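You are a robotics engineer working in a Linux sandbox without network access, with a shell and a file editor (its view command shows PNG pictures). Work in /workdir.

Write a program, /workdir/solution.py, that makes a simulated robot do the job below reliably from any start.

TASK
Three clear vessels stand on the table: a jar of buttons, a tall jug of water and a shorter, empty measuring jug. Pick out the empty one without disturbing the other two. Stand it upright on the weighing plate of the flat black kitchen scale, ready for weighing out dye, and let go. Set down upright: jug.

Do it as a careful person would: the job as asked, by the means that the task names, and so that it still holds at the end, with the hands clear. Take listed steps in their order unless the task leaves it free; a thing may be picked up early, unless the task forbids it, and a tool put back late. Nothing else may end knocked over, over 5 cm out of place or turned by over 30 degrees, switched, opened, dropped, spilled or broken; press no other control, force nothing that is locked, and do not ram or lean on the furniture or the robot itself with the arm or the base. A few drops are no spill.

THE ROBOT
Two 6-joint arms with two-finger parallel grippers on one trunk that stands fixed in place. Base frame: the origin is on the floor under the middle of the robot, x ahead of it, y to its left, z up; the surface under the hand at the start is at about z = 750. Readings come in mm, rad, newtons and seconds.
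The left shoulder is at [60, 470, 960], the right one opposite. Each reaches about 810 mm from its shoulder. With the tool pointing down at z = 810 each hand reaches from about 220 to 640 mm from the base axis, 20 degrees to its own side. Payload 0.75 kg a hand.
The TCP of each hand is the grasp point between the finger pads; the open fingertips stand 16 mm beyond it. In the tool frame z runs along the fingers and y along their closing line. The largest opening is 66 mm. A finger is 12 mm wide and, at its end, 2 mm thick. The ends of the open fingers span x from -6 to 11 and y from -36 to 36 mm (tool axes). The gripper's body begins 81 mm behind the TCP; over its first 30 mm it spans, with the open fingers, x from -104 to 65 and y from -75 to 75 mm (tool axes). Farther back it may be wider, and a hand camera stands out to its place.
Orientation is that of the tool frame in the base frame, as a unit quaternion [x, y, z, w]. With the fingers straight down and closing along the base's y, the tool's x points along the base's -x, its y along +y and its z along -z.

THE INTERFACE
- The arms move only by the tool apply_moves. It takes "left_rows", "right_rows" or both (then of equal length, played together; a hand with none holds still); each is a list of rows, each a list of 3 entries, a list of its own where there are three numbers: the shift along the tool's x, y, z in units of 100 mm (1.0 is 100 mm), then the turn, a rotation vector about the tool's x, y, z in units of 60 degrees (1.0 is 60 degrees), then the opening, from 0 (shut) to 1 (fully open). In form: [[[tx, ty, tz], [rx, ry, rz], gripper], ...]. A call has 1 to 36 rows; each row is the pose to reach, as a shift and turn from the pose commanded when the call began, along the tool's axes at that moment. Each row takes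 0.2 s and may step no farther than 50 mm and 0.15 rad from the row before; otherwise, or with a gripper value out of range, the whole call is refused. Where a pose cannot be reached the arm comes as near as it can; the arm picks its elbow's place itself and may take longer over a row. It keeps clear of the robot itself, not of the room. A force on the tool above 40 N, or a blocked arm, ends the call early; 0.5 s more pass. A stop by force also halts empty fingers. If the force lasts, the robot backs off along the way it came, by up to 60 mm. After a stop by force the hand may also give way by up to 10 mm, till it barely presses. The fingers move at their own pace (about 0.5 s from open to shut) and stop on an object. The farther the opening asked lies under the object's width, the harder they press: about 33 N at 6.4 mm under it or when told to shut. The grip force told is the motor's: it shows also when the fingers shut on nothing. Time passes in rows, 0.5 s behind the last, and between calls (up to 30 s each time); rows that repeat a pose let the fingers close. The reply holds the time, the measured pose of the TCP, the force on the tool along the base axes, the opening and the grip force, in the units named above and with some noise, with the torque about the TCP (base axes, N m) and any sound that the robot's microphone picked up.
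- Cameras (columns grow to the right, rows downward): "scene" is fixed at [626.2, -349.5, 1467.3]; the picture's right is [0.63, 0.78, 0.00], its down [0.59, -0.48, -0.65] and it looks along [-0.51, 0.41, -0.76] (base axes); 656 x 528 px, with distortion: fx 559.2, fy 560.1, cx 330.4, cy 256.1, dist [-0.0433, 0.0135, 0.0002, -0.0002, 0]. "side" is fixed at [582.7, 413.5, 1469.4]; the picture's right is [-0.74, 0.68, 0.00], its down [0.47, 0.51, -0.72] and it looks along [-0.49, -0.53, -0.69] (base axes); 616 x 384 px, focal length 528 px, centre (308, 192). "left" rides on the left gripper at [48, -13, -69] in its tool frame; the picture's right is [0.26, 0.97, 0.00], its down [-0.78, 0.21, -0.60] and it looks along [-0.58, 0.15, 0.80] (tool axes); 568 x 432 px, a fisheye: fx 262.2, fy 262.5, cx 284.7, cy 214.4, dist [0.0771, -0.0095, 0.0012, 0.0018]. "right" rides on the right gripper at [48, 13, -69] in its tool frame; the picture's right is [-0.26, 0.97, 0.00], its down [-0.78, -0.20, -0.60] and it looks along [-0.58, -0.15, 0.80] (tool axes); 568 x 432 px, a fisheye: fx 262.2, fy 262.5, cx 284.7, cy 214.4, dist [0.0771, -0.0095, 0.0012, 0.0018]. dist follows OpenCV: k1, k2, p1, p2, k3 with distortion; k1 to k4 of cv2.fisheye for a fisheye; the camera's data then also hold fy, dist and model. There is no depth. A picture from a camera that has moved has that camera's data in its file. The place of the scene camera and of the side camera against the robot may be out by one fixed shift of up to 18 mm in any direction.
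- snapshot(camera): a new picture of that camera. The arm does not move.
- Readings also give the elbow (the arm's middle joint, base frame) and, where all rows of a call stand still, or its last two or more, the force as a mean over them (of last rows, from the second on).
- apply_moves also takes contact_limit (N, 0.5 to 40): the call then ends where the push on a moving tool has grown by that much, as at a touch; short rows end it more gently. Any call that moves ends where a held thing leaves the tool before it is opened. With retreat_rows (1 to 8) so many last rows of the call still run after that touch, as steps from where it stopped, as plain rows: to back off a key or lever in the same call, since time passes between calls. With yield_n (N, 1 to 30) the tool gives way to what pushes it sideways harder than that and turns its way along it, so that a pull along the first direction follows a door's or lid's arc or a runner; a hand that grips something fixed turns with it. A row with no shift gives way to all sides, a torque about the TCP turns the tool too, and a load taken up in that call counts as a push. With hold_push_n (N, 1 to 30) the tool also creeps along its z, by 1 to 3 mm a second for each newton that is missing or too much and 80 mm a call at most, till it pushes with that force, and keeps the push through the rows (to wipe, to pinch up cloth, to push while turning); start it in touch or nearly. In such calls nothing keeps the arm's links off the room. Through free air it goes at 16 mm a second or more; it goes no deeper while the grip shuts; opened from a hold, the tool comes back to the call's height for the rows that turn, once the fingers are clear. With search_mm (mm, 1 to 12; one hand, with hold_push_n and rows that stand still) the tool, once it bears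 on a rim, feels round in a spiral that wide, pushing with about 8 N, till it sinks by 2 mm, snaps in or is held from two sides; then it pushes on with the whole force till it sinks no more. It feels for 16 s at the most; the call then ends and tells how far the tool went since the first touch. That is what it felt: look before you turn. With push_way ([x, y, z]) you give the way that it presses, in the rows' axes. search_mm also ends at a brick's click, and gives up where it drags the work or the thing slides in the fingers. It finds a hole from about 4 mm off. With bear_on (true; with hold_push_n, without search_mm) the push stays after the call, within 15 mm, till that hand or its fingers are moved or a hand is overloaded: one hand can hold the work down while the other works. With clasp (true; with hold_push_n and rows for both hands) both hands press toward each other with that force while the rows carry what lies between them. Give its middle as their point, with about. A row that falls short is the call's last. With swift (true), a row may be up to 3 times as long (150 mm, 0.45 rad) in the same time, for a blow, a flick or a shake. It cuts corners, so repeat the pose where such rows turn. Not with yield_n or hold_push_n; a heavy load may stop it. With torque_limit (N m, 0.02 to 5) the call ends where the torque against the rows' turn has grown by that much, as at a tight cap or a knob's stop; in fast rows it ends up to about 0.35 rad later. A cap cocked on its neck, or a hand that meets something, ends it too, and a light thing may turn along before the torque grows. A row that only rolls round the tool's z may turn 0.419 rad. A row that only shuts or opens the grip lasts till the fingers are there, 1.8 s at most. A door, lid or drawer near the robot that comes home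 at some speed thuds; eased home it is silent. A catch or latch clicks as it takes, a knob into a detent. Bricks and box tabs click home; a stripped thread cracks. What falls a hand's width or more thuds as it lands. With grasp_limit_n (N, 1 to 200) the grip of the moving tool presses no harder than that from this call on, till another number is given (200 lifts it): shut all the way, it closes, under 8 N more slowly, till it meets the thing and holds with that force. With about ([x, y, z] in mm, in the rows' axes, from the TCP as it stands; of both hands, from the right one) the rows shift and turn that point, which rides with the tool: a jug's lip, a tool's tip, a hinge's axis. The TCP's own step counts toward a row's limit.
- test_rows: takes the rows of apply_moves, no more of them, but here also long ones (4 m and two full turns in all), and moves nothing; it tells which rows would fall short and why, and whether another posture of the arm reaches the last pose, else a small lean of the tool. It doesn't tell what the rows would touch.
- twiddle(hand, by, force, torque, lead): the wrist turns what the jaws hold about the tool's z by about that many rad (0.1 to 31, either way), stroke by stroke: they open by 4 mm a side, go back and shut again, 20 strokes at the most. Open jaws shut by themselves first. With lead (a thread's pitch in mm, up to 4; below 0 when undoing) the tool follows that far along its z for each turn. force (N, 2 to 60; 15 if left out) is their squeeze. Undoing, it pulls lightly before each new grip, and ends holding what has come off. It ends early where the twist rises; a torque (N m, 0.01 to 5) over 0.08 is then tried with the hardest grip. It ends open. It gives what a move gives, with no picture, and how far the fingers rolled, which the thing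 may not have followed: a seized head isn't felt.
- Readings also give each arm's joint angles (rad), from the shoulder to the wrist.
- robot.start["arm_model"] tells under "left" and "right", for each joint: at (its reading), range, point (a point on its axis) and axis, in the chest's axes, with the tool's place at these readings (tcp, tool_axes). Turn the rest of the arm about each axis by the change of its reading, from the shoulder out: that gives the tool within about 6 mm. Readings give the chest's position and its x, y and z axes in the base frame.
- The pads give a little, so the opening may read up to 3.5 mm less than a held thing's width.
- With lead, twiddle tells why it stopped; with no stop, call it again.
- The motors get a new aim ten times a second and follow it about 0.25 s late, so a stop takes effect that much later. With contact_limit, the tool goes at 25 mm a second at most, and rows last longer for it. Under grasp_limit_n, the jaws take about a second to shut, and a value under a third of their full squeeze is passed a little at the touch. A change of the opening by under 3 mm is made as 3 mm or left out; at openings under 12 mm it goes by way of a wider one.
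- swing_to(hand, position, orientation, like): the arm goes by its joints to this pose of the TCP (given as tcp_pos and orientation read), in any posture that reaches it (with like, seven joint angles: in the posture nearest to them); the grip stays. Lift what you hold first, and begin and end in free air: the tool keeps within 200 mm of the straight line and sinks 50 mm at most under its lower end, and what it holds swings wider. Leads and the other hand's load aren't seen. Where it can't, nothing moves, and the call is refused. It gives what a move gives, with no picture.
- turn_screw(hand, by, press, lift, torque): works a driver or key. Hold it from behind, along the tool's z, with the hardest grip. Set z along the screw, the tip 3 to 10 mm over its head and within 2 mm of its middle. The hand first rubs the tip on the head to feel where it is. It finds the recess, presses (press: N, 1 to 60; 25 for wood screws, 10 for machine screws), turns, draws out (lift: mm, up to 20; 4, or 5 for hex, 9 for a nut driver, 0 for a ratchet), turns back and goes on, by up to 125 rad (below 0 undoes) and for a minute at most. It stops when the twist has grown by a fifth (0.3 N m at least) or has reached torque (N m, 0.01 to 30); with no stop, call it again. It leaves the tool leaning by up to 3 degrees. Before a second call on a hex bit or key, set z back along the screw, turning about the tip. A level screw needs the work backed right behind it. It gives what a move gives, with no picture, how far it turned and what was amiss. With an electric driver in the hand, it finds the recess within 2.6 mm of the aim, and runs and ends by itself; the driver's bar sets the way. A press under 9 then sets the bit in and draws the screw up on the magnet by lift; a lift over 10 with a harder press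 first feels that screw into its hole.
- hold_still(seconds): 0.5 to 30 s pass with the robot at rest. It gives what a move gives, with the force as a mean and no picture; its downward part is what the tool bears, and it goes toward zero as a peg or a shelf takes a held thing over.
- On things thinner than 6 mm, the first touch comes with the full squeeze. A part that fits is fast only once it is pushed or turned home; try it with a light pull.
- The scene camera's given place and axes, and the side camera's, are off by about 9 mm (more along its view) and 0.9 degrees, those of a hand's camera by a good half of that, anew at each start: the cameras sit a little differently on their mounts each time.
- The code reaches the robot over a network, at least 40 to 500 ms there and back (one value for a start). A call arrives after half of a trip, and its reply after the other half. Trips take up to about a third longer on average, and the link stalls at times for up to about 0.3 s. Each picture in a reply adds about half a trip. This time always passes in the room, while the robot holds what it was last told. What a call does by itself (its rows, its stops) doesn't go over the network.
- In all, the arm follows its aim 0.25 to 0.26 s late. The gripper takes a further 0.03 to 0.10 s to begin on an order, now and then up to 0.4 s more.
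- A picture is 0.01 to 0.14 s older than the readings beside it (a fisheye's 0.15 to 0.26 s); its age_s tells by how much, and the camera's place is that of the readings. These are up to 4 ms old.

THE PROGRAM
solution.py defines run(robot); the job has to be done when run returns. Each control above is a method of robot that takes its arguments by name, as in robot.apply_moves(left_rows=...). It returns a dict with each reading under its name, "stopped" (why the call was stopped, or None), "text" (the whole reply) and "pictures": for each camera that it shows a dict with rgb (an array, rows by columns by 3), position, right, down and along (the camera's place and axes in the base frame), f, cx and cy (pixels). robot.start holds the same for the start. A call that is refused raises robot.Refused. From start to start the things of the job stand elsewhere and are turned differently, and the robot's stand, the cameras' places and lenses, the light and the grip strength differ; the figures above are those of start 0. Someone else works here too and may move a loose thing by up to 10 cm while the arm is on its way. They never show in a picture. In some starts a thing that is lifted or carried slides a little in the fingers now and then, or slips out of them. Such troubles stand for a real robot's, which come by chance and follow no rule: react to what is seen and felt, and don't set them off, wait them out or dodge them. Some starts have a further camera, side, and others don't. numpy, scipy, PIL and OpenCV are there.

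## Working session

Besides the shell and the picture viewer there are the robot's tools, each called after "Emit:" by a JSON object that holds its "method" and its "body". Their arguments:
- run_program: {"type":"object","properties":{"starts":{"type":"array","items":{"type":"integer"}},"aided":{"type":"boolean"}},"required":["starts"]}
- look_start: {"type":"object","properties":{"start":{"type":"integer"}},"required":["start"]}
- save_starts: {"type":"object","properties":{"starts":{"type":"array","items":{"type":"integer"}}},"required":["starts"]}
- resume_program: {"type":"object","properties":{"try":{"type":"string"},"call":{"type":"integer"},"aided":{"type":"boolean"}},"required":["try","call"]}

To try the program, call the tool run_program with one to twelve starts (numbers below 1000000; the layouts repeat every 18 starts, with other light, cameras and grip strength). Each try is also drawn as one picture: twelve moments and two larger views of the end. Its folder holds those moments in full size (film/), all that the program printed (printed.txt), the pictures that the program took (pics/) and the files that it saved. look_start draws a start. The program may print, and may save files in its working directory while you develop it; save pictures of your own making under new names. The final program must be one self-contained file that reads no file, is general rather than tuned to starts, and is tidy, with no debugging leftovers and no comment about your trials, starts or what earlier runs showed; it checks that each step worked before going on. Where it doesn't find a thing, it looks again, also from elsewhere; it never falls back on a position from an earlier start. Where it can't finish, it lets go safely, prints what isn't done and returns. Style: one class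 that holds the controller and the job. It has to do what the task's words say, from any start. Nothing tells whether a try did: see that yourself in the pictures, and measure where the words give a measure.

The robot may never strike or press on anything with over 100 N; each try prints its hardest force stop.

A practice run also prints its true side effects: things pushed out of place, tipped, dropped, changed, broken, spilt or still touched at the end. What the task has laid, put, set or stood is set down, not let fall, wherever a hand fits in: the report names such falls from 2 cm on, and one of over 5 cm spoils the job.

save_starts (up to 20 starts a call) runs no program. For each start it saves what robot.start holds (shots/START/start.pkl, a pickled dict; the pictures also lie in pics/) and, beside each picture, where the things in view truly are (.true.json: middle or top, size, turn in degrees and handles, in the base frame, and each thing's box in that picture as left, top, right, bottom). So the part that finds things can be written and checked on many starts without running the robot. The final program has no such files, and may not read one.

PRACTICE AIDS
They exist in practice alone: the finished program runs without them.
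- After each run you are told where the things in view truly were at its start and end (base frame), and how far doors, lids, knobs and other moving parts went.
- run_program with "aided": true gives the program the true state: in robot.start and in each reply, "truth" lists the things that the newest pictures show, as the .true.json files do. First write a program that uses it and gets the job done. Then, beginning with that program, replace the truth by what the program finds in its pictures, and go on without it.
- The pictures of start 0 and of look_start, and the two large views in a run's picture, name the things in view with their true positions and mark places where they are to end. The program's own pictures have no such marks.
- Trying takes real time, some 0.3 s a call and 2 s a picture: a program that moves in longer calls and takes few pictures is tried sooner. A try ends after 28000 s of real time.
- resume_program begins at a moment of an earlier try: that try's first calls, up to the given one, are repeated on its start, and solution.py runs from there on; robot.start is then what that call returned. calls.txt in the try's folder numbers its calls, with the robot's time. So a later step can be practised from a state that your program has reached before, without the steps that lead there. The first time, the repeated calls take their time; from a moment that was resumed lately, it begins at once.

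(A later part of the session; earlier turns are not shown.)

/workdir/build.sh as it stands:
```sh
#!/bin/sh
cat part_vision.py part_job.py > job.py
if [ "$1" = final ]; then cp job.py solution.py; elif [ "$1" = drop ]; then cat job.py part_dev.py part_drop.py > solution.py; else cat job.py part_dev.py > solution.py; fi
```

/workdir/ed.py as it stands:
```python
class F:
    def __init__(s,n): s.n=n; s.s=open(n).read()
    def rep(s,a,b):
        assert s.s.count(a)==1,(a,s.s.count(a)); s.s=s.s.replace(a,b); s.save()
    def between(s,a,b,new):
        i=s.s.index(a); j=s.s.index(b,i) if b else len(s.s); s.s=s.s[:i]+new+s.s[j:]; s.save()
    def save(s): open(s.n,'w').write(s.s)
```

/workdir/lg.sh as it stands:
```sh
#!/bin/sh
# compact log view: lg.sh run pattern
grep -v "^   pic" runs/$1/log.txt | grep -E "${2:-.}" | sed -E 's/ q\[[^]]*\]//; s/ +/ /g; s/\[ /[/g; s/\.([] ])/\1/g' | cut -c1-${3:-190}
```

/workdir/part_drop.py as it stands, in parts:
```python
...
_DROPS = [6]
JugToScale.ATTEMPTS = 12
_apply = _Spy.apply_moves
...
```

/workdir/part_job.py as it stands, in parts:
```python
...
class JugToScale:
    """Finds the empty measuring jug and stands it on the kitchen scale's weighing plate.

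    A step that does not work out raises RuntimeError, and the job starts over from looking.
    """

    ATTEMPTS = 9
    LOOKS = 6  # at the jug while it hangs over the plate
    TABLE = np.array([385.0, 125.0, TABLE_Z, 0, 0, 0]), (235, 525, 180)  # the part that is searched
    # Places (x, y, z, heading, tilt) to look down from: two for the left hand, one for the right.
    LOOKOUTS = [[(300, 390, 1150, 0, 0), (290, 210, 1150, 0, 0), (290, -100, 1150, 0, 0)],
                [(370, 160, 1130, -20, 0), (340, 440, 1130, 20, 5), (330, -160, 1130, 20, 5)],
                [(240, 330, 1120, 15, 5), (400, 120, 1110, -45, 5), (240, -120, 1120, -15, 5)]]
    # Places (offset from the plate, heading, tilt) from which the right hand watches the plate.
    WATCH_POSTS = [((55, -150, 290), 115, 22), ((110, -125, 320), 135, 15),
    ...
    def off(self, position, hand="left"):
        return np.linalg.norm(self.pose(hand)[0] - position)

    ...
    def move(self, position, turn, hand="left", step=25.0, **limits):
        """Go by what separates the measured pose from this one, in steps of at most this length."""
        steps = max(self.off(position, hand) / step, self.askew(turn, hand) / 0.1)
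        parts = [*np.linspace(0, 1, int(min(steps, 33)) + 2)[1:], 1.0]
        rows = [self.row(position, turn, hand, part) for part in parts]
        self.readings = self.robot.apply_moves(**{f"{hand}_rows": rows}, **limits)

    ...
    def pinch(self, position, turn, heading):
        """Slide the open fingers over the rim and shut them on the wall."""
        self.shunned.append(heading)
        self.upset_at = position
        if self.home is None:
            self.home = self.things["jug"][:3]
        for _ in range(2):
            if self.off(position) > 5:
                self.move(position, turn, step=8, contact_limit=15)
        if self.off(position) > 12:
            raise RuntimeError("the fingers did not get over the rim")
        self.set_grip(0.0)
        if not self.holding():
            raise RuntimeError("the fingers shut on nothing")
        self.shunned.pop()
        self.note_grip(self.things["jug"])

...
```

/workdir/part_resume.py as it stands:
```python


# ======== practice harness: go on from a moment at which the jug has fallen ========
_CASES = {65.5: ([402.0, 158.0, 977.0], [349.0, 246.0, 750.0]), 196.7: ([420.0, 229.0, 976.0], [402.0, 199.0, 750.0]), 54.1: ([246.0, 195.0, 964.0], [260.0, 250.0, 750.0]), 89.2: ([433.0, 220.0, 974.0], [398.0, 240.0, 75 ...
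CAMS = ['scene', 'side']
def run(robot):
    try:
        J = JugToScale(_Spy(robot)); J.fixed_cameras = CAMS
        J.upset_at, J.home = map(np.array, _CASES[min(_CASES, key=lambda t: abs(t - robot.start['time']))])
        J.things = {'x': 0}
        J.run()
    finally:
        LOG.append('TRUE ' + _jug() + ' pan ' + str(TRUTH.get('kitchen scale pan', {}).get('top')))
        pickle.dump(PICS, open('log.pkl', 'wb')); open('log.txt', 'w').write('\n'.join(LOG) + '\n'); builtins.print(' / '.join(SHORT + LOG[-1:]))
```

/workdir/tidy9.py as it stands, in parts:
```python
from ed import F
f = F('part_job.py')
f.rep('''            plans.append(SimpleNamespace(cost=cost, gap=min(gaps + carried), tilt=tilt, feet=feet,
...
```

```bash
cd /workdir && ./lg.sh 030_start235 "##|fit_together|plan_|pinch|approach|under_hand|rescue|can_follow|carry" 175 | uniq | head -75
```

```text
 fit_together [0.1s] jug [450.2 29.3 751.4 0.2 -0.1 -30.8] jar [340.2 -12 751.1 0 0 -1.6] pitcher [343 368.5 748.8 -0.1 0.2 -0.1] scale [322.1 -190.9 748.5 -0 0.1 -0.7]
 plan_carry [0.5s] None
 plan_rescue [0.1s] 539 ways
 can_follow [0.0s] True
589.5 l pinch n11 [481 75 869] e[-21.5 14.2 23.8] r[0.4 0.8 0.3] F[8 -8 -4] w65.9 g0.1 JUG [448.6 31.5 750 ] y-31 t0 stopped in row 7 (left hand): the force on the tool change
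591.2 l pinch n6 [481 75 869] e[-19.3 14.1 20.3] r[0.6 0.6 0.3] F[10 -9 0] w65.9 g0.0 JUG [448.6 31.5 750 ] y-31 t0 stopped in row 3 (left hand): the force on the tool changed
## Setback: the fingers did not get over the rim.
 fit_together [0.1s] jug [450.6 28.8 751.3 0.1 -0.1 -31.2] jar [340.9 -12.2 750.9 0 0 4.1] pitcher [344.7 367 749 -0.1 0.1 -1.1] scale [323.2 -191.2 748.6 -0 0.1 -0.7]
 plan_carry [0.4s] None
 plan_rescue [0.1s] 541 ways
 can_follow [0.0s] True
631.9 l pinch n12 [503 48 868] e[-13.1 30.5 22.7] r[0.2 0.5 0.3] F[6 -7 -4] w65.9 g0.1 JUG [448.6 31.5 750 ] y-31 t0 stopped in row 7 (left hand): the force on the tool change
633.5 l pinch n7 [503 48 868] e[-10.8 26.9 20.6] r[0.2 0.6 0.4] F[9 -8 -4] w65.9 g0.0 JUG [448.6 31.5 750 ] y-31 t0 stopped in row 3 (left hand): the force on the tool changed
## Setback: the fingers did not get over the rim.
 fit_together [0.1s] jug [450 28.6 751.3 0.2 -0.1 -30.6] jar [340 -12.6 751.2 0 0 -1.9] pitcher [343.2 367.6 748.8 -0.1 0.1 -1.3] scale [322 -191.6 748.6 -0 0.1 -0.6]
 plan_carry [0.4s] None
 plan_rescue [0.1s] 539 ways
 can_follow [0.0s] True
670.9 l pinch n12 [481 74 869] e[-30.9 22.1 45 ] r[0.6 0.8 0.2] F[8 -7 -2] w65.9 g0.0 JUG [448.6 31.5 750 ] y-31 t0 stopped in row 4 (left hand): the force on the tool changed
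672.5 l pinch n9 [481 74 869] e[-28.8 19.7 44 ] r[0.5 0.7 0.2] F[5 -5 -2] w65.9 g0.1 JUG [448.6 31.5 750 ] y-31 t0 stopped in row 3 (left hand): the force on the tool changed 
## Setback: the fingers did not get over the rim.
 fit_together [0.1s] jug [450.4 28.4 751.3 0.1 -0.1 -31.1] jar [340.6 -12.6 751 0 0 -2.9] pitcher [344.1 367.5 748.9 -0.1 0.1 -1.1] scale [323 -191.6 748.6 -0 0.1 -0.6]
 plan_carry [0.4s] None
 plan_rescue [0.1s] 541 ways
 can_follow [0.0s] True
713.0 l pinch n11 [503 48 868] e[-9.6 23.5 9.9] r[0.3 0.5 0.3] F[10 -9 -5] w65.9 g0.0 JUG [448.6 31.5 750 ] y-31 t0 stopped in row 8 (left hand): the force on the tool changed
714.7 l pinch n5 [503 48 868] e[-7.3 17.3 12.1] r[0.6 0.4 0.2] F[9 -7 -3] w65.9 g0.0 JUG [448.7 31.7 750 ] y-32 t0 stopped in row 3 (left hand): the force on the tool changed 
## Setback: the fingers did not get over the rim.
 fit_together [0.1s] jug [449.4 29.5 751.3 0.2 -0.1 -31.7] jar [340.1 -11.8 751.1 0 0 5.6] pitcher [343 367 748.8 -0.1 0.2 -1.1] scale [322.2 -190.8 748.6 -0 0.1 -0.6]
 plan_carry [0.5s] None
 plan_rescue [0.1s] 539 ways
 can_follow [0.0s] True
755.2 l pinch n12 [450 85 868] e[-6.5 3.6 5.6] r[0.8 0.3 -0.1] F[2 -1 -4] w65.9 g0.1 JUG [448.7 31.7 750 ] y-32 t0 stopped in row 11 (left hand): the force on the tool changed
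756.9 l pinch n3 [450 85 868] e[-3.9 -0.4 9.7] r[-0.3 -0 -0 ] F[7 -8 2] w65.9 g0.0 JUG [448.7 31.7 750 ] y-32 t0 stopped in row 3 (left hand): the force on the tool changed by
758.8 l pinch.set_grip n3 [446 84 878] e[-0.8 -0.4 0 ] r[-0.1 -0 -0 ] F[5 -8 3] w2.3 g28.6 JUG [451.2 36.8 752 ] y-28 t2 
 fit_together [0.1s] jug [305 201.9 750 0.1 -0.2 4 ] jar [339.1 -11.7 751.8 -0 0 1.5] pitcher [342.1 370 749.2 -0.1 0.2 -0.9] scale [320.7 -191.6 748.7 -0 0.1 -0.5]
 plan_carry [0.4s] tilt 50.0 h [5 -17 -39 -61 -67 -71 -76 -81 -87] lift 85.0 rad 162 cost 595
817.2 l approach.reach n10 [233 140 994] e[2.2 0.3 2.7] r[-0.2 0.4 0.1] F[2 -1 6] w65.9 g0.0 JUG [303.5 203.2 750 ] y3 t0 
 jug_under_hand [0.4s] [301.5 179.6 750 0.1 -0.2 4 ]
## Setback: the jug is not seen where it stood.
 fit_together [0.1s] jug [303.3 201.3 750.1 0.1 -0.2 4.1] jar [338.5 -13.2 751.7 -0 0 0 ] pitcher [340.8 369.2 749.3 -0.1 0.1 -4.5] scale [319.8 -192.2 748.8 -0 0.1 -0.5]
 plan_carry [0.4s] tilt 50.0 h [5 -17 -39 -61 -67 -71 -76 -81 -87] lift 85.0 rad 162 cost 611
849.6 l approach.reach n10 [231 139 994] e[1.3 -1.1 3.9] r[-0.6 0.2 0.3] F[2 -2 5] w65.9 g0.1 JUG [303.5 203.2 750 ] y3 t0 
 jug_under_hand [0.4s] [310.4 188.5 750.1 0.1 -0.2 4.1]
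852.8 l approach.reach n4 [269 138 948] e[-1.7 2.1 -0.5] r[0.2 -0.3 -0.1] F[-1 -3 7] w65.9 g0.0 JUG [303.5 203.2 750 ] y3 t0 
 jug_under_hand [0.4s] [302.7 178.8 750.1 0.1 -0.2 4.1]
859.2 l pinch n13 [323 139 875] e[-1.3 2.4 -0.5] r[0.7 0.2 0.1] F[-4 6 4] w65.9 g0.0 JUG [303.5 203.2 750 ] y3 t0 
861.0 l pinch.set_grip n3 [322 142 875] e[0.2 -0.1 -1.4] r[-0.2 -0 0.3] F[-4 4 4] w9.9 g29.3 JUG [303.5 203.2 751 ] y3 t0 
863.3 l carry.reach n7 [323 139 960] e[-0.2 -0.2 -14.2] r[1.8 0.7 -0.1] F[-1 2 -10] w2.7 g28.7 JUG [328.6 177.4 767 ] y-22 t25 
864.5 l carry.reach n2 [323 139 960] e[-0 -0.2 -1.1] r[0.2 0.1 -0.1] F[2 -4 -9] w2.3 g28.7 JUG [329.4 175 779 ] y-20 t27 
866.4 l carry.reach n6 [382 108 960] e[-36.3 19 4.1] r[-0.2 0 13.7] F[-0 4 -1] w0.0 g22.3 JUG [337.5 138.2 750 ] y-21 t0 stopped in row 3 (left hand): the held thing left the 
868.0 l carry.reach n4 [382 108 960] e[-2.2 1.1 2.9] r[0.2 -0.2 0.1] F[-6 8 0] w0.0 g22.1 JUG [337.5 138.2 750 ] y-21 t0 
## Setback: the jug slipped out of the fingers.
 fit_together [0.1s] jug [336 137.1 750.9 0 -0.3 -22.5] jar [338.1 -11.5 751.2 0 0 2.9] pitcher [341.1 369.1 749 -0.1 0.2 -0.7] scale [319.2 -190.2 748.7 -0 0.1 -0.4]
 plan_carry [0.5s] tilt 45.0 h [-45 -63 -63 -65 -69 -73 -78 -83 -89] lift 85.0 rad 160 cost 699
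899.8 l approach.reach n13 [241 154 995] e[1.1 -1.7 -3 ] r[0.7 0 0.5] F[4 -9 4] w65.5 g0.1 JUG [337.5 138.2 750 ] y-21 t0 
 jug_under_hand [0.5s] [320.9 111.7 750.9 0 -0.3 -22.5]
## Setback: the jug is not seen where it stood.
 fit_together [0.1s] jug [334.8 137.2 750.6 0 -0.3 -22.9] jar [337.4 -11.8 751.4 0 0 -2.7] pitcher [338.6 369.7 749 -0 0.1 -4 ] scale [318.7 -190.6 748.7 -0 0.1 -0.3]
 plan_carry [0.5s] tilt 45.0 h [-45 -64 -63 -65 -69 -73 -78 -83 -89] lift 85.0 rad 160 cost 697
937.0 l approach.reach n13 [240 154 994] e[2.6 0.7 -5.5] r[1.3 0.1 0.6] F[4 -12 2] w65.5 g0.1 JUG [337.5 138.2 750 ] y-21 t0 
 jug_under_hand [0.5s] [320.1 111 750.6 0 -0.3 -22.9]
940.5 l approach.reach n4 [260 120 949] e[-4.1 1.9 2.7] r[-0.6 0 -0.4] F[-5 8 2] w65.5 g0.1 JUG [313.4 163 750 ] y-20 t0 
 jug_under_hand [0.5s] None
## Setback: the jug is not seen where it stood.
 fit_together [0.1s] jug [288.1 190.8 749.9 0.1 -0.2 -18.5] jar [339 -11.3 751.9 -0 0 -2.9] pitcher [341.8 371.5 749.3 -0.2 0.1 0.1] scale [320.1 -190.7 748.6 -0 0.1 -0.5]
## Not done: the empty jug is not seen standing on the weighing plate.
```

```bash
cd /workdir && ./lg.sh 031_start236 "##|fit_together|plan_|pinch|approach|under_hand|rescue|can_follow" 175 | uniq | head -30
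```

```text
 fit_together [0.1s] jug [476.6 72.9 750.6 0.1 -0.1 -37.5] jar [338.3 33.6 752.3 -0.1 -0 -6.8] pitcher [338.3 418.6 749.6 -0.1 0.1 -2.7] scale [316.8 -141.2 747.6 -0.2 0.1 -0.
 plan_carry [0.5s] tilt 35.0 h [10 -12 -34 -56 -78 -92] lift 55.0 rad 160 cost 2287
261.6 l approach.reach n13 [405 4 994] e[-0 0.3 -2.7] r[0.5 0.3 0.1] F[-13 27 -6] w66.0 g0.1 JUG [480.4 76.7 750 ] y-37 t0 
 jug_under_hand [0.6s] [467.4 87.1 750.6 0.1 -0.1 -37.5]
264.2 l approach.reach n4 [437 15 948] e[0.6 -2.6 5.6] r[-0.3 -0.1 -0.2] F[1 -5 6] w66.0 g0.1 JUG [480.4 76.7 750 ] y-37 t0 
 jug_under_hand [0.7s] None
## Setback: the jug is not seen where it stood.
270.0 l withdraw.reach n5 [388 4 1079] e[12.6 2.3 -14.6] r[-0.3 -0.3 -0.1] F[-6 14 -3] w66.0 g0.1 JUG [480.4 76.7 750 ] y-37 t0 left hand out of reach, approached as far as th
270.9 l withdraw.reach n2 [388 4 1079] e[6.5 1.8 -11.1] r[-0.1 -0.1 -0.1] F[-4 10 -2] w66.0 g0.0 JUG [480.4 76.7 750 ] y-37 t0 left hand out of reach, approached as far as the
 fit_together [0.1s] jug [477.2 71.2 750.7 0.1 -0.1 -37.5] jar [339.3 32.6 752 -0.1 -0 -7 ] pitcher [339.7 418.5 749.5 -0.1 0.1 -2.9] scale [316.9 -142.7 747.9 -0.1 0.1 -0.4]
 plan_carry [0.6s] None
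 plan_rescue [0.2s] 703 ways
 can_follow [0.0s] True
318.6 l pinch n11 [491 125 868] e[-9.8 3.5 8.8] r[-0.1 0.4 0.4] F[7 -6 -0] w66.0 g0.1 JUG [480.4 76.7 751 ] y-37 t0 stopped in row 10 (left hand): the force on the tool change
320.0 l pinch n3 [491 125 868] e[-6.8 2.9 8.6] r[-0.1 -0.1 0.4] F[8 -8 -0] w66.0 g0.1 JUG [480.4 76.7 750 ] y-37 t0 stopped in row 3 (left hand): the force on the tool changed
321.7 l pinch.set_grip n3 [484 128 876] e[-1.8 -0.1 0.2] r[-0.4 0.4 0.5] F[1 -1 -1] w3.2 g22.0 JUG [468.5 71.9 752 ] y-49 t2 
 fit_together [0.2s] jug [277.3 203.9 751 0.2 -0.3 -37.1] jar [337.4 33.8 751.9 -0.1 0 -7.5] pitcher [336.6 417.9 749.3 -0.1 0.1 -2.3] scale [316 -142.3 747.9 -0.2 0.1 -0.3]
 plan_carry [0.7s] tilt 45.0 h [-40 -62 -59 -59 -62 -67 -71 -76 -82 -87] lift 85.0 rad 160 cost 221
383.1 l approach.reach n12 [181 212 995] e[2.7 1.2 0.1] r[0.8 0.2 0.2] F[1 -11 2] w66.0 g0.2 JUG [282.4 208.7 750 ] y-37 t0 
 jug_under_hand [0.6s] [277 221.4 751 0.2 -0.3 -37.1]
385.7 l approach.reach n4 [208 196 949] e[-2.3 -1.6 5.3] r[-1 -0.2 -0.1] F[-2 -0 8] w66.0 g0.2 JUG [282.4 208.7 750 ] y-37 t0 
 jug_under_hand [0.7s] [273.6 218.4 751 0.2 -0.3 -37.1]
391.9 l pinch n14 [250 158 876] e[0.1 3.3 -4.2] r[0.7 -0.1 -0.3] F[-7 10 4] w66.0 g0.0 JUG [282.4 208.7 750 ] y-37 t0 
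393.0 l pinch n2 [250 158 876] e[1 0.1 -1.6] r[-0.2 0.1 0.3] F[-5 10 1] w66.0 g0.1 JUG [282.4 208.7 750 ] y-37 t0 
394.7 l pinch.set_grip n3 [251 158 874] e[-0.7 -1.1 0.1] r[-0.3 0.1 0.2] F[-1 8 4] w9.7 g21.9 JUG [277.1 204.3 754 ] y-35 t3 
 fit_together [0.0s] scale [323 -142.7 747.6 -0 0 -0.9] jug [346 -165.8 810.8 0.2 -6.6 -62.2]
 fit_together [0.1s] scale [326.3 -141.9 748.6 -0 0 -1.2] jug [351.2 -144.1 790 1.7 0.6 -77.5]
 fit_together [0.1s] jug [338.1 -135.3 769.4 0.2 -0.2 -103.6] jar [344.1 35.6 751.6 -0 0 -6.1] pitcher [341.6 421.3 749.6 -0.1 0.1 1.9] scale [324 -138.1 747.6 -0.1 0.1 -0.4]
## Done: the empty jug stands on the weighing plate.
```

```bash
cd /workdir && python3 - <<'EOF'
from ed import F
f = F('part_job.py')
f.rep('''        """Slide the open fingers over the rim and shut them on the wall."""
''', '''        """Slide the open fingers over the rim and shut them on the wall.

        Friction in the joints may pass for a touch, so a first stop is tried again more firmly.
        """
''')
f.rep('''        for _ in range(2):
            if self.off(position) > 5:
                self.move(position, turn, step=8, contact_limit=15)
''', '''        for limit in (15, 28):
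            if self.off(position) > 5:
                self.move(position, turn, step=8, contact_limit=limit)
''')
f.rep("ATTEMPTS = 9", "ATTEMPTS = 12")
EOF
cat part_vision.py part_job.py part_dev.py part_resume.py > solution.py; awk 'length>100' part_job.py
```

```text
(no output)
```

Emit:
{"method": "resume_program", "body": {"try": "029_start235", "call": 202, "aided": true}}

```text
start 235: the program ran to its end; ended at 765 s after 93 calls; force stops 0; side effects: none; picture: runs/032_start235/film.png
truly, at the start (base frame, mm): dye jug middle [288.0, 178.0, 822.0], turned -83.0 degrees; kitchen scale pan top [338.0, -190.0, 768.0], turned -90.0 degrees; lid middle [340.0, -10.0, 917.0], turned -90.0 degrees; water jug middle [364.0, 370.0, 855.0], turned 0.0 degrees; row counter count key middle [459.0, 164.0, 771.0], slid to -0.0 (shut 0.0, open 2.0); row counter reset key middle [459.0, 130.0, 771.0], slid to -0.0 (shut 0.0, open 2.0); row counter middle [470.0, 150.0, 759.0], turned -90.0 degrees; button jar middle [340.0, -10.0, 832.0], turned -90.0 degrees; kitchen scale middle [320.0, -190.0, 759.0], turned -90.0 degrees; kitchen scale tare button middle [234.0, -245.0, 769.0], slid to -0.0 (shut 0.0, open 2.0); button middle [352.0, 11.0, 757.0], turned 50.0 degrees; button middle [328.0, 11.0, 757.0], turned 100.0 degrees; button middle [328.0, -31.0, 757.0], turned -160.0 degrees; red yarn sample card middle [480.0, 340.0, 751.0], turned -92.0 degrees; button middle [352.0, -31.0, 757.0], turned -110.0 degrees; knot of waste yarn middle [559.0, 278.0, 757.0]
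truly, at the end (base frame, mm): dye jug middle [346.0, -201.0, 840.0], turned -64.0 degrees; kitchen scale pan top [338.0, -190.0, 768.0], turned -90.0 degrees; warp beam middle [533.0, -288.0, 764.0], turned to -0.0 degrees (shut 0.0, open -14.0); lid middle [339.0, -12.0, 917.0], turned -88.0 degrees; kitchen scale middle [320.0, -190.0, 759.0], turned -90.0 degrees; kitchen scale tare button middle [234.0, -245.0, 769.0], slid to -0.0 (shut 0.0, open 2.0); water jug middle [364.0, 370.0, 855.0], turned 0.0 degrees; grooved heddle bar middle [633.0, -313.0, 781.0], turned 166.0 degrees; warp thread middle [676.0, -356.0, 773.0]; warp thread middle [677.0, -350.0, 773.0]; warp thread middle [678.0, -346.0, 773.0]; warp thread middle [679.0, -362.0, 773.0]; warp thread middle [680.0, -340.0, 773.0]; warp thread middle [681.0, -335.0, 773.0]; warp thread middle [683.0, -330.0, 773.0]; warp thread middle [682.0, -369.0, 773.0]
truly, parts that move: row counter count key slides from 0 (shut) to 2 (open) mm: -0 at the start, -0 to -0 on the way, -0 at the end; row counter reset key slides from 0 (shut) to 2 (open) mm: -0 at the start, -0 to -0 on the way, -0 at the end; kitchen scale tare button slides from 0 (shut) to 2 (open) mm: -0 at the start, -0 to -0 on the way, -0 at the end; warp beam turns from 0 (shut) to -14 (open) degrees: -0 at the start, -0 to -0 on the way, -0 at the end; warp beam wing nut turns from 0 (shut) to 180 (open) degrees: 0 at the start, 0 to 0 on the way, 0 at the end
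the jug is not seen where it stood. / Done: the empty jug stands on the weighing plate. / TRUE JUG [ 339.6 -188.   768. ] y-64 t0 pan [338.0, -190.0, 768.0]
```

Emit:
{"method": "resume_program", "body": {"try": "021_start226", "call": 115, "aided": true}}

```text
start 226: the program ran to its end; ended at 399 s after 91 calls; force stops 0; side effects: none; picture: runs/033_start226/film.png
truly, at the start (base frame, mm): dye jug middle [279.0, 284.0, 822.0], turned 78.0 degrees; kitchen scale pan top [388.0, -90.0, 768.0], turned -90.0 degrees; lid middle [390.0, 90.0, 917.0], turned -90.0 degrees; button jar middle [390.0, 90.0, 832.0], turned -90.0 degrees; kitchen scale middle [370.0, -90.0, 759.0], turned -90.0 degrees; kitchen scale tare button middle [284.0, -145.0, 769.0], slid to -0.0 (shut 0.0, open 2.0); button middle [378.0, 69.0, 757.0], turned -160.0 degrees; button middle [402.0, 69.0, 757.0], turned -110.0 degrees; button middle [366.0, 90.0, 757.0], turned 150.0 degrees; button middle [390.0, 90.0, 757.0], turned 0.0 degrees; button middle [414.0, 90.0, 757.0], turned -60.0 degrees; button middle [378.0, 111.0, 757.0], turned 100.0 degrees; button middle [402.0, 111.0, 757.0], turned 50.0 degrees; water jug middle [414.0, 470.0, 855.0], turned 0.0 degrees; warp beam middle [583.0, -188.0, 764.0], turned to -0.0 degrees (shut 0.0, open -14.0); warp beam wing nut middle [626.0, -19.0, 764.0], turned to 0.0 degrees (shut 0.0, open 180.0)
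truly, at the end (base frame, mm): dye jug middle [385.0, -75.0, 840.0], turned 114.0 degrees; kitchen scale pan top [388.0, -90.0, 768.0], turned -90.0 degrees; lid middle [389.0, 89.0, 917.0], turned -89.0 degrees; warp beam middle [583.0, -188.0, 764.0], turned to -0.0 degrees (shut 0.0, open -14.0); kitchen scale middle [370.0, -90.0, 759.0], turned -90.0 degrees; kitchen scale tare button middle [284.0, -145.0, 769.0], slid to -0.0 (shut 0.0, open 2.0); grooved heddle bar middle [683.0, -212.0, 781.0], turned 166.0 degrees; button jar middle [389.0, 89.0, 832.0], turned -89.0 degrees; warp thread middle [726.0, -256.0, 773.0]; warp thread middle [727.0, -250.0, 773.0]; warp thread middle [728.0, -246.0, 773.0]; warp thread middle [729.0, -262.0, 773.0]; warp thread middle [730.0, -240.0, 773.0]; warp thread middle [731.0, -235.0, 773.0]; warp thread middle [732.0, -269.0, 773.0]; warp thread middle [733.0, -230.0, 773.0]
truly, parts that move: kitchen scale tare button slides from 0 (shut) to 2 (open) mm: -0 at the start, -0 to -0 on the way, -0 at the end; warp beam turns from 0 (shut) to -14 (open) degrees: -0 at the start, -0 to -0 on the way, -0 at the end; warp beam wing nut turns from 0 (shut) to 180 (open) degrees: 0 at the start, 0 to 0 on the way, 0 at the end; row counter reset key slides from 0 (shut) to 2 (open) mm: -0 at the start, -0 to -0 on the way, -0 at the end; row counter count key slides from 0 (shut) to 2 (open) mm: -0 at the start, -0 to -0 on the way, -0 at the end
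Done: the empty jug stands on the weighing plate. / TRUE JUG [390.9 -88.2 768. ] y114 t0 pan [388.0, -90.0, 768.0]
```

Emit:
{"method": "resume_program", "body": {"try": "021_start233", "call": 127, "aided": true}}

```text
start 233: the program ran to its end; ended at 451 s after 432 calls; force stops 1, the hardest at 40 N; side effects: none; picture: runs/034_start233/film.png
truly, at the start (base frame, mm): dye jug middle [298.0, 234.0, 822.0], turned -23.0 degrees; kitchen scale pan top [338.0, -140.0, 768.0], turned -90.0 degrees; lid middle [340.0, 40.0, 917.0], turned -90.0 degrees; button jar middle [340.0, 40.0, 832.0], turned -90.0 degrees; kitchen scale middle [320.0, -140.0, 759.0], turned -90.0 degrees; button middle [352.0, 19.0, 757.0], turned -110.0 degrees; button middle [328.0, 19.0, 757.0], turned -160.0 degrees; button middle [340.0, 40.0, 757.0], turned 0.0 degrees; water jug middle [364.0, 420.0, 855.0], turned 0.0 degrees; button middle [365.0, 40.0, 757.0], turned -60.0 degrees; button middle [316.0, 40.0, 757.0], turned 150.0 degrees; kitchen scale tare button middle [234.0, -195.0, 769.0], slid to -0.0 (shut 0.0, open 2.0); button middle [352.0, 61.0, 757.0], turned 50.0 degrees; button middle [328.0, 61.0, 757.0], turned 100.0 degrees; row counter count key middle [459.0, 214.0, 771.0], slid to -0.0 (shut 0.0, open 2.0); row counter reset key middle [459.0, 180.0, 771.0], slid to -0.0 (shut 0.0, open 2.0)
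truly, at the end (base frame, mm): dye jug middle [349.0, -159.0, 840.0], turned -62.0 degrees; kitchen scale pan top [338.0, -140.0, 768.0], turned -90.0 degrees; lid middle [332.0, 27.0, 917.0], turned -83.0 degrees; warp beam middle [533.0, -238.0, 764.0], turned to -0.0 degrees (shut 0.0, open -14.0); kitchen scale middle [320.0, -140.0, 759.0], turned -90.0 degrees; kitchen scale tare button middle [234.0, -195.0, 769.0], slid to -0.0 (shut 0.0, open 2.0); grooved heddle bar middle [633.0, -263.0, 781.0], turned 166.0 degrees; water jug middle [364.0, 420.0, 855.0], turned 0.0 degrees; button jar middle [332.0, 27.0, 832.0], turned -83.0 degrees; warp thread middle [676.0, -306.0, 773.0]; warp thread middle [677.0, -300.0, 773.0]; warp thread middle [678.0, -296.0, 773.0]; warp thread middle [680.0, -290.0, 773.0]; warp thread middle [679.0, -312.0, 773.0]; warp thread middle [681.0, -285.0, 773.0]; warp thread middle [683.0, -280.0, 773.0]
truly, parts that move: kitchen scale tare button slides from 0 (shut) to 2 (open) mm: -0 at the start, -0 to -0 on the way, -0 at the end; row counter count key slides from 0 (shut) to 2 (open) mm: -0 at the start, -0 to -0 on the way, -0 at the end; row counter reset key slides from 0 (shut) to 2 (open) mm: -0 at the start, -0 to -0 on the way, -0 at the end; warp beam wing nut turns from 0 (shut) to 180 (open) degrees: 0 at the start, 0 to 0 on the way, 0 at the end; warp beam turns from 0 (shut) to -14 (open) degrees: -0 at the start, -0 to -0 on the way, -0 at the end
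the jug can't be reached without touching someth / Done: the empty jug stands on the weighing plate. / TRUE JUG [ 342.2 -146.2  768. ] y-62 t0 pan [338.0, -140.0, 768.0]
```

Emit:
{"method": "resume_program", "body": {"try": "021_start229", "call": 32, "aided": true}}

```text
start 229: the program ran to its end; ended at 215 s after 85 calls; force stops 0; side effects: none; picture: runs/035_start229/film.png
truly, at the start (base frame, mm): dye jug middle [274.0, 245.0, 822.0], turned -20.0 degrees; kitchen scale pan top [338.0, -140.0, 768.0], turned -90.0 degrees; lid middle [340.0, 40.0, 917.0], turned -90.0 degrees; button jar middle [340.0, 40.0, 832.0], turned -90.0 degrees; button middle [328.0, 19.0, 757.0], turned -160.0 degrees; button middle [316.0, 40.0, 757.0], turned 150.0 degrees; kitchen scale middle [320.0, -140.0, 759.0], turned -90.0 degrees; button middle [352.0, 19.0, 757.0], turned -110.0 degrees; button middle [340.0, 40.0, 757.0], turned 0.0 degrees; button middle [328.0, 61.0, 757.0], turned 100.0 degrees; button middle [365.0, 40.0, 757.0], turned -60.0 degrees; button middle [352.0, 61.0, 757.0], turned 50.0 degrees; water jug middle [364.0, 420.0, 855.0], turned 0.0 degrees; kitchen scale tare button middle [234.0, -195.0, 769.0], slid to -0.0 (shut 0.0, open 2.0); row counter count key middle [459.0, 214.0, 771.0], slid to -0.0 (shut 0.0, open 2.0); row counter reset key middle [459.0, 180.0, 771.0], slid to -0.0 (shut 0.0, open 2.0)
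truly, at the end (base frame, mm): dye jug middle [336.0, -157.0, 840.0], turned -94.0 degrees; kitchen scale pan top [338.0, -140.0, 768.0], turned -90.0 degrees; lid middle [340.0, 40.0, 917.0], turned -90.0 degrees; warp beam middle [533.0, -238.0, 764.0], turned to -0.0 degrees (shut 0.0, open -14.0); kitchen scale middle [320.0, -140.0, 759.0], turned -90.0 degrees; kitchen scale tare button middle [234.0, -195.0, 769.0], slid to -0.0 (shut 0.0, open 2.0); grooved heddle bar middle [633.0, -263.0, 781.0], turned 166.0 degrees; button jar middle [340.0, 40.0, 832.0], turned -90.0 degrees; water jug middle [364.0, 420.0, 855.0], turned 0.0 degrees; warp thread middle [676.0, -306.0, 773.0]; warp thread middle [677.0, -300.0, 773.0]; warp thread middle [678.0, -296.0, 773.0]; warp thread middle [679.0, -312.0, 773.0]; warp thread middle [680.0, -290.0, 773.0]; warp thread middle [681.0, -285.0, 773.0]; warp thread middle [683.0, -280.0, 773.0]
truly, parts that move: kitchen scale tare button slides from 0 (shut) to 2 (open) mm: -0 at the start, -0 to -0 on the way, -0 at the end; row counter count key slides from 0 (shut) to 2 (open) mm: -0 at the start, -0 to -0 on the way, -0 at the end; row counter reset key slides from 0 (shut) to 2 (open) mm: -0 at the start, -0 to -0 on the way, -0 at the end; warp beam wing nut turns from 0 (shut) to 180 (open) degrees: 0 at the start, 0 to 0 on the way, 0 at the end; warp beam turns from 0 (shut) to -14 (open) degrees: -0 at the start, -0 to -0 on the way, -0 at the end
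Done: the empty jug stands on the weighing plate. / TRUE JUG [ 337.  -142.5  768. ] y-94 t0 pan [338.0, -140.0, 768.0]
```

```bash
cd /workdir && ./build.sh final && awk 'length>100' solution.py; grep -n -E "truth|pickle|open\(|start [0-9]|TODO|debug" solution.py; python3 -c "import solution" && (python3 -m pyflakes solution.py 2>&1 | head); wc -l solution.py; for c in $(grep -oE "\b[A-Z][A-Z_]{2,}\b" solution.py | sort -u); do n=$(grep -cw $c solution.py); [ $n -lt 2 ] && echo unused $c; done; for c in $(grep -oE "def \w+" solution.py | cut -c5- | sort -u); do n=$(grep -cw $c solution.py); [ $n -lt 2 ] && echo unused $c; done; cp solution.py solution_v36.py
```

```text
python3.13: No module named pyflakes
988 solution.py
unused INTER_LINEAR
unused MORPH_ELLIPSE
unused PITCHER_RADIUS
unused ZXY
unused __init__
```

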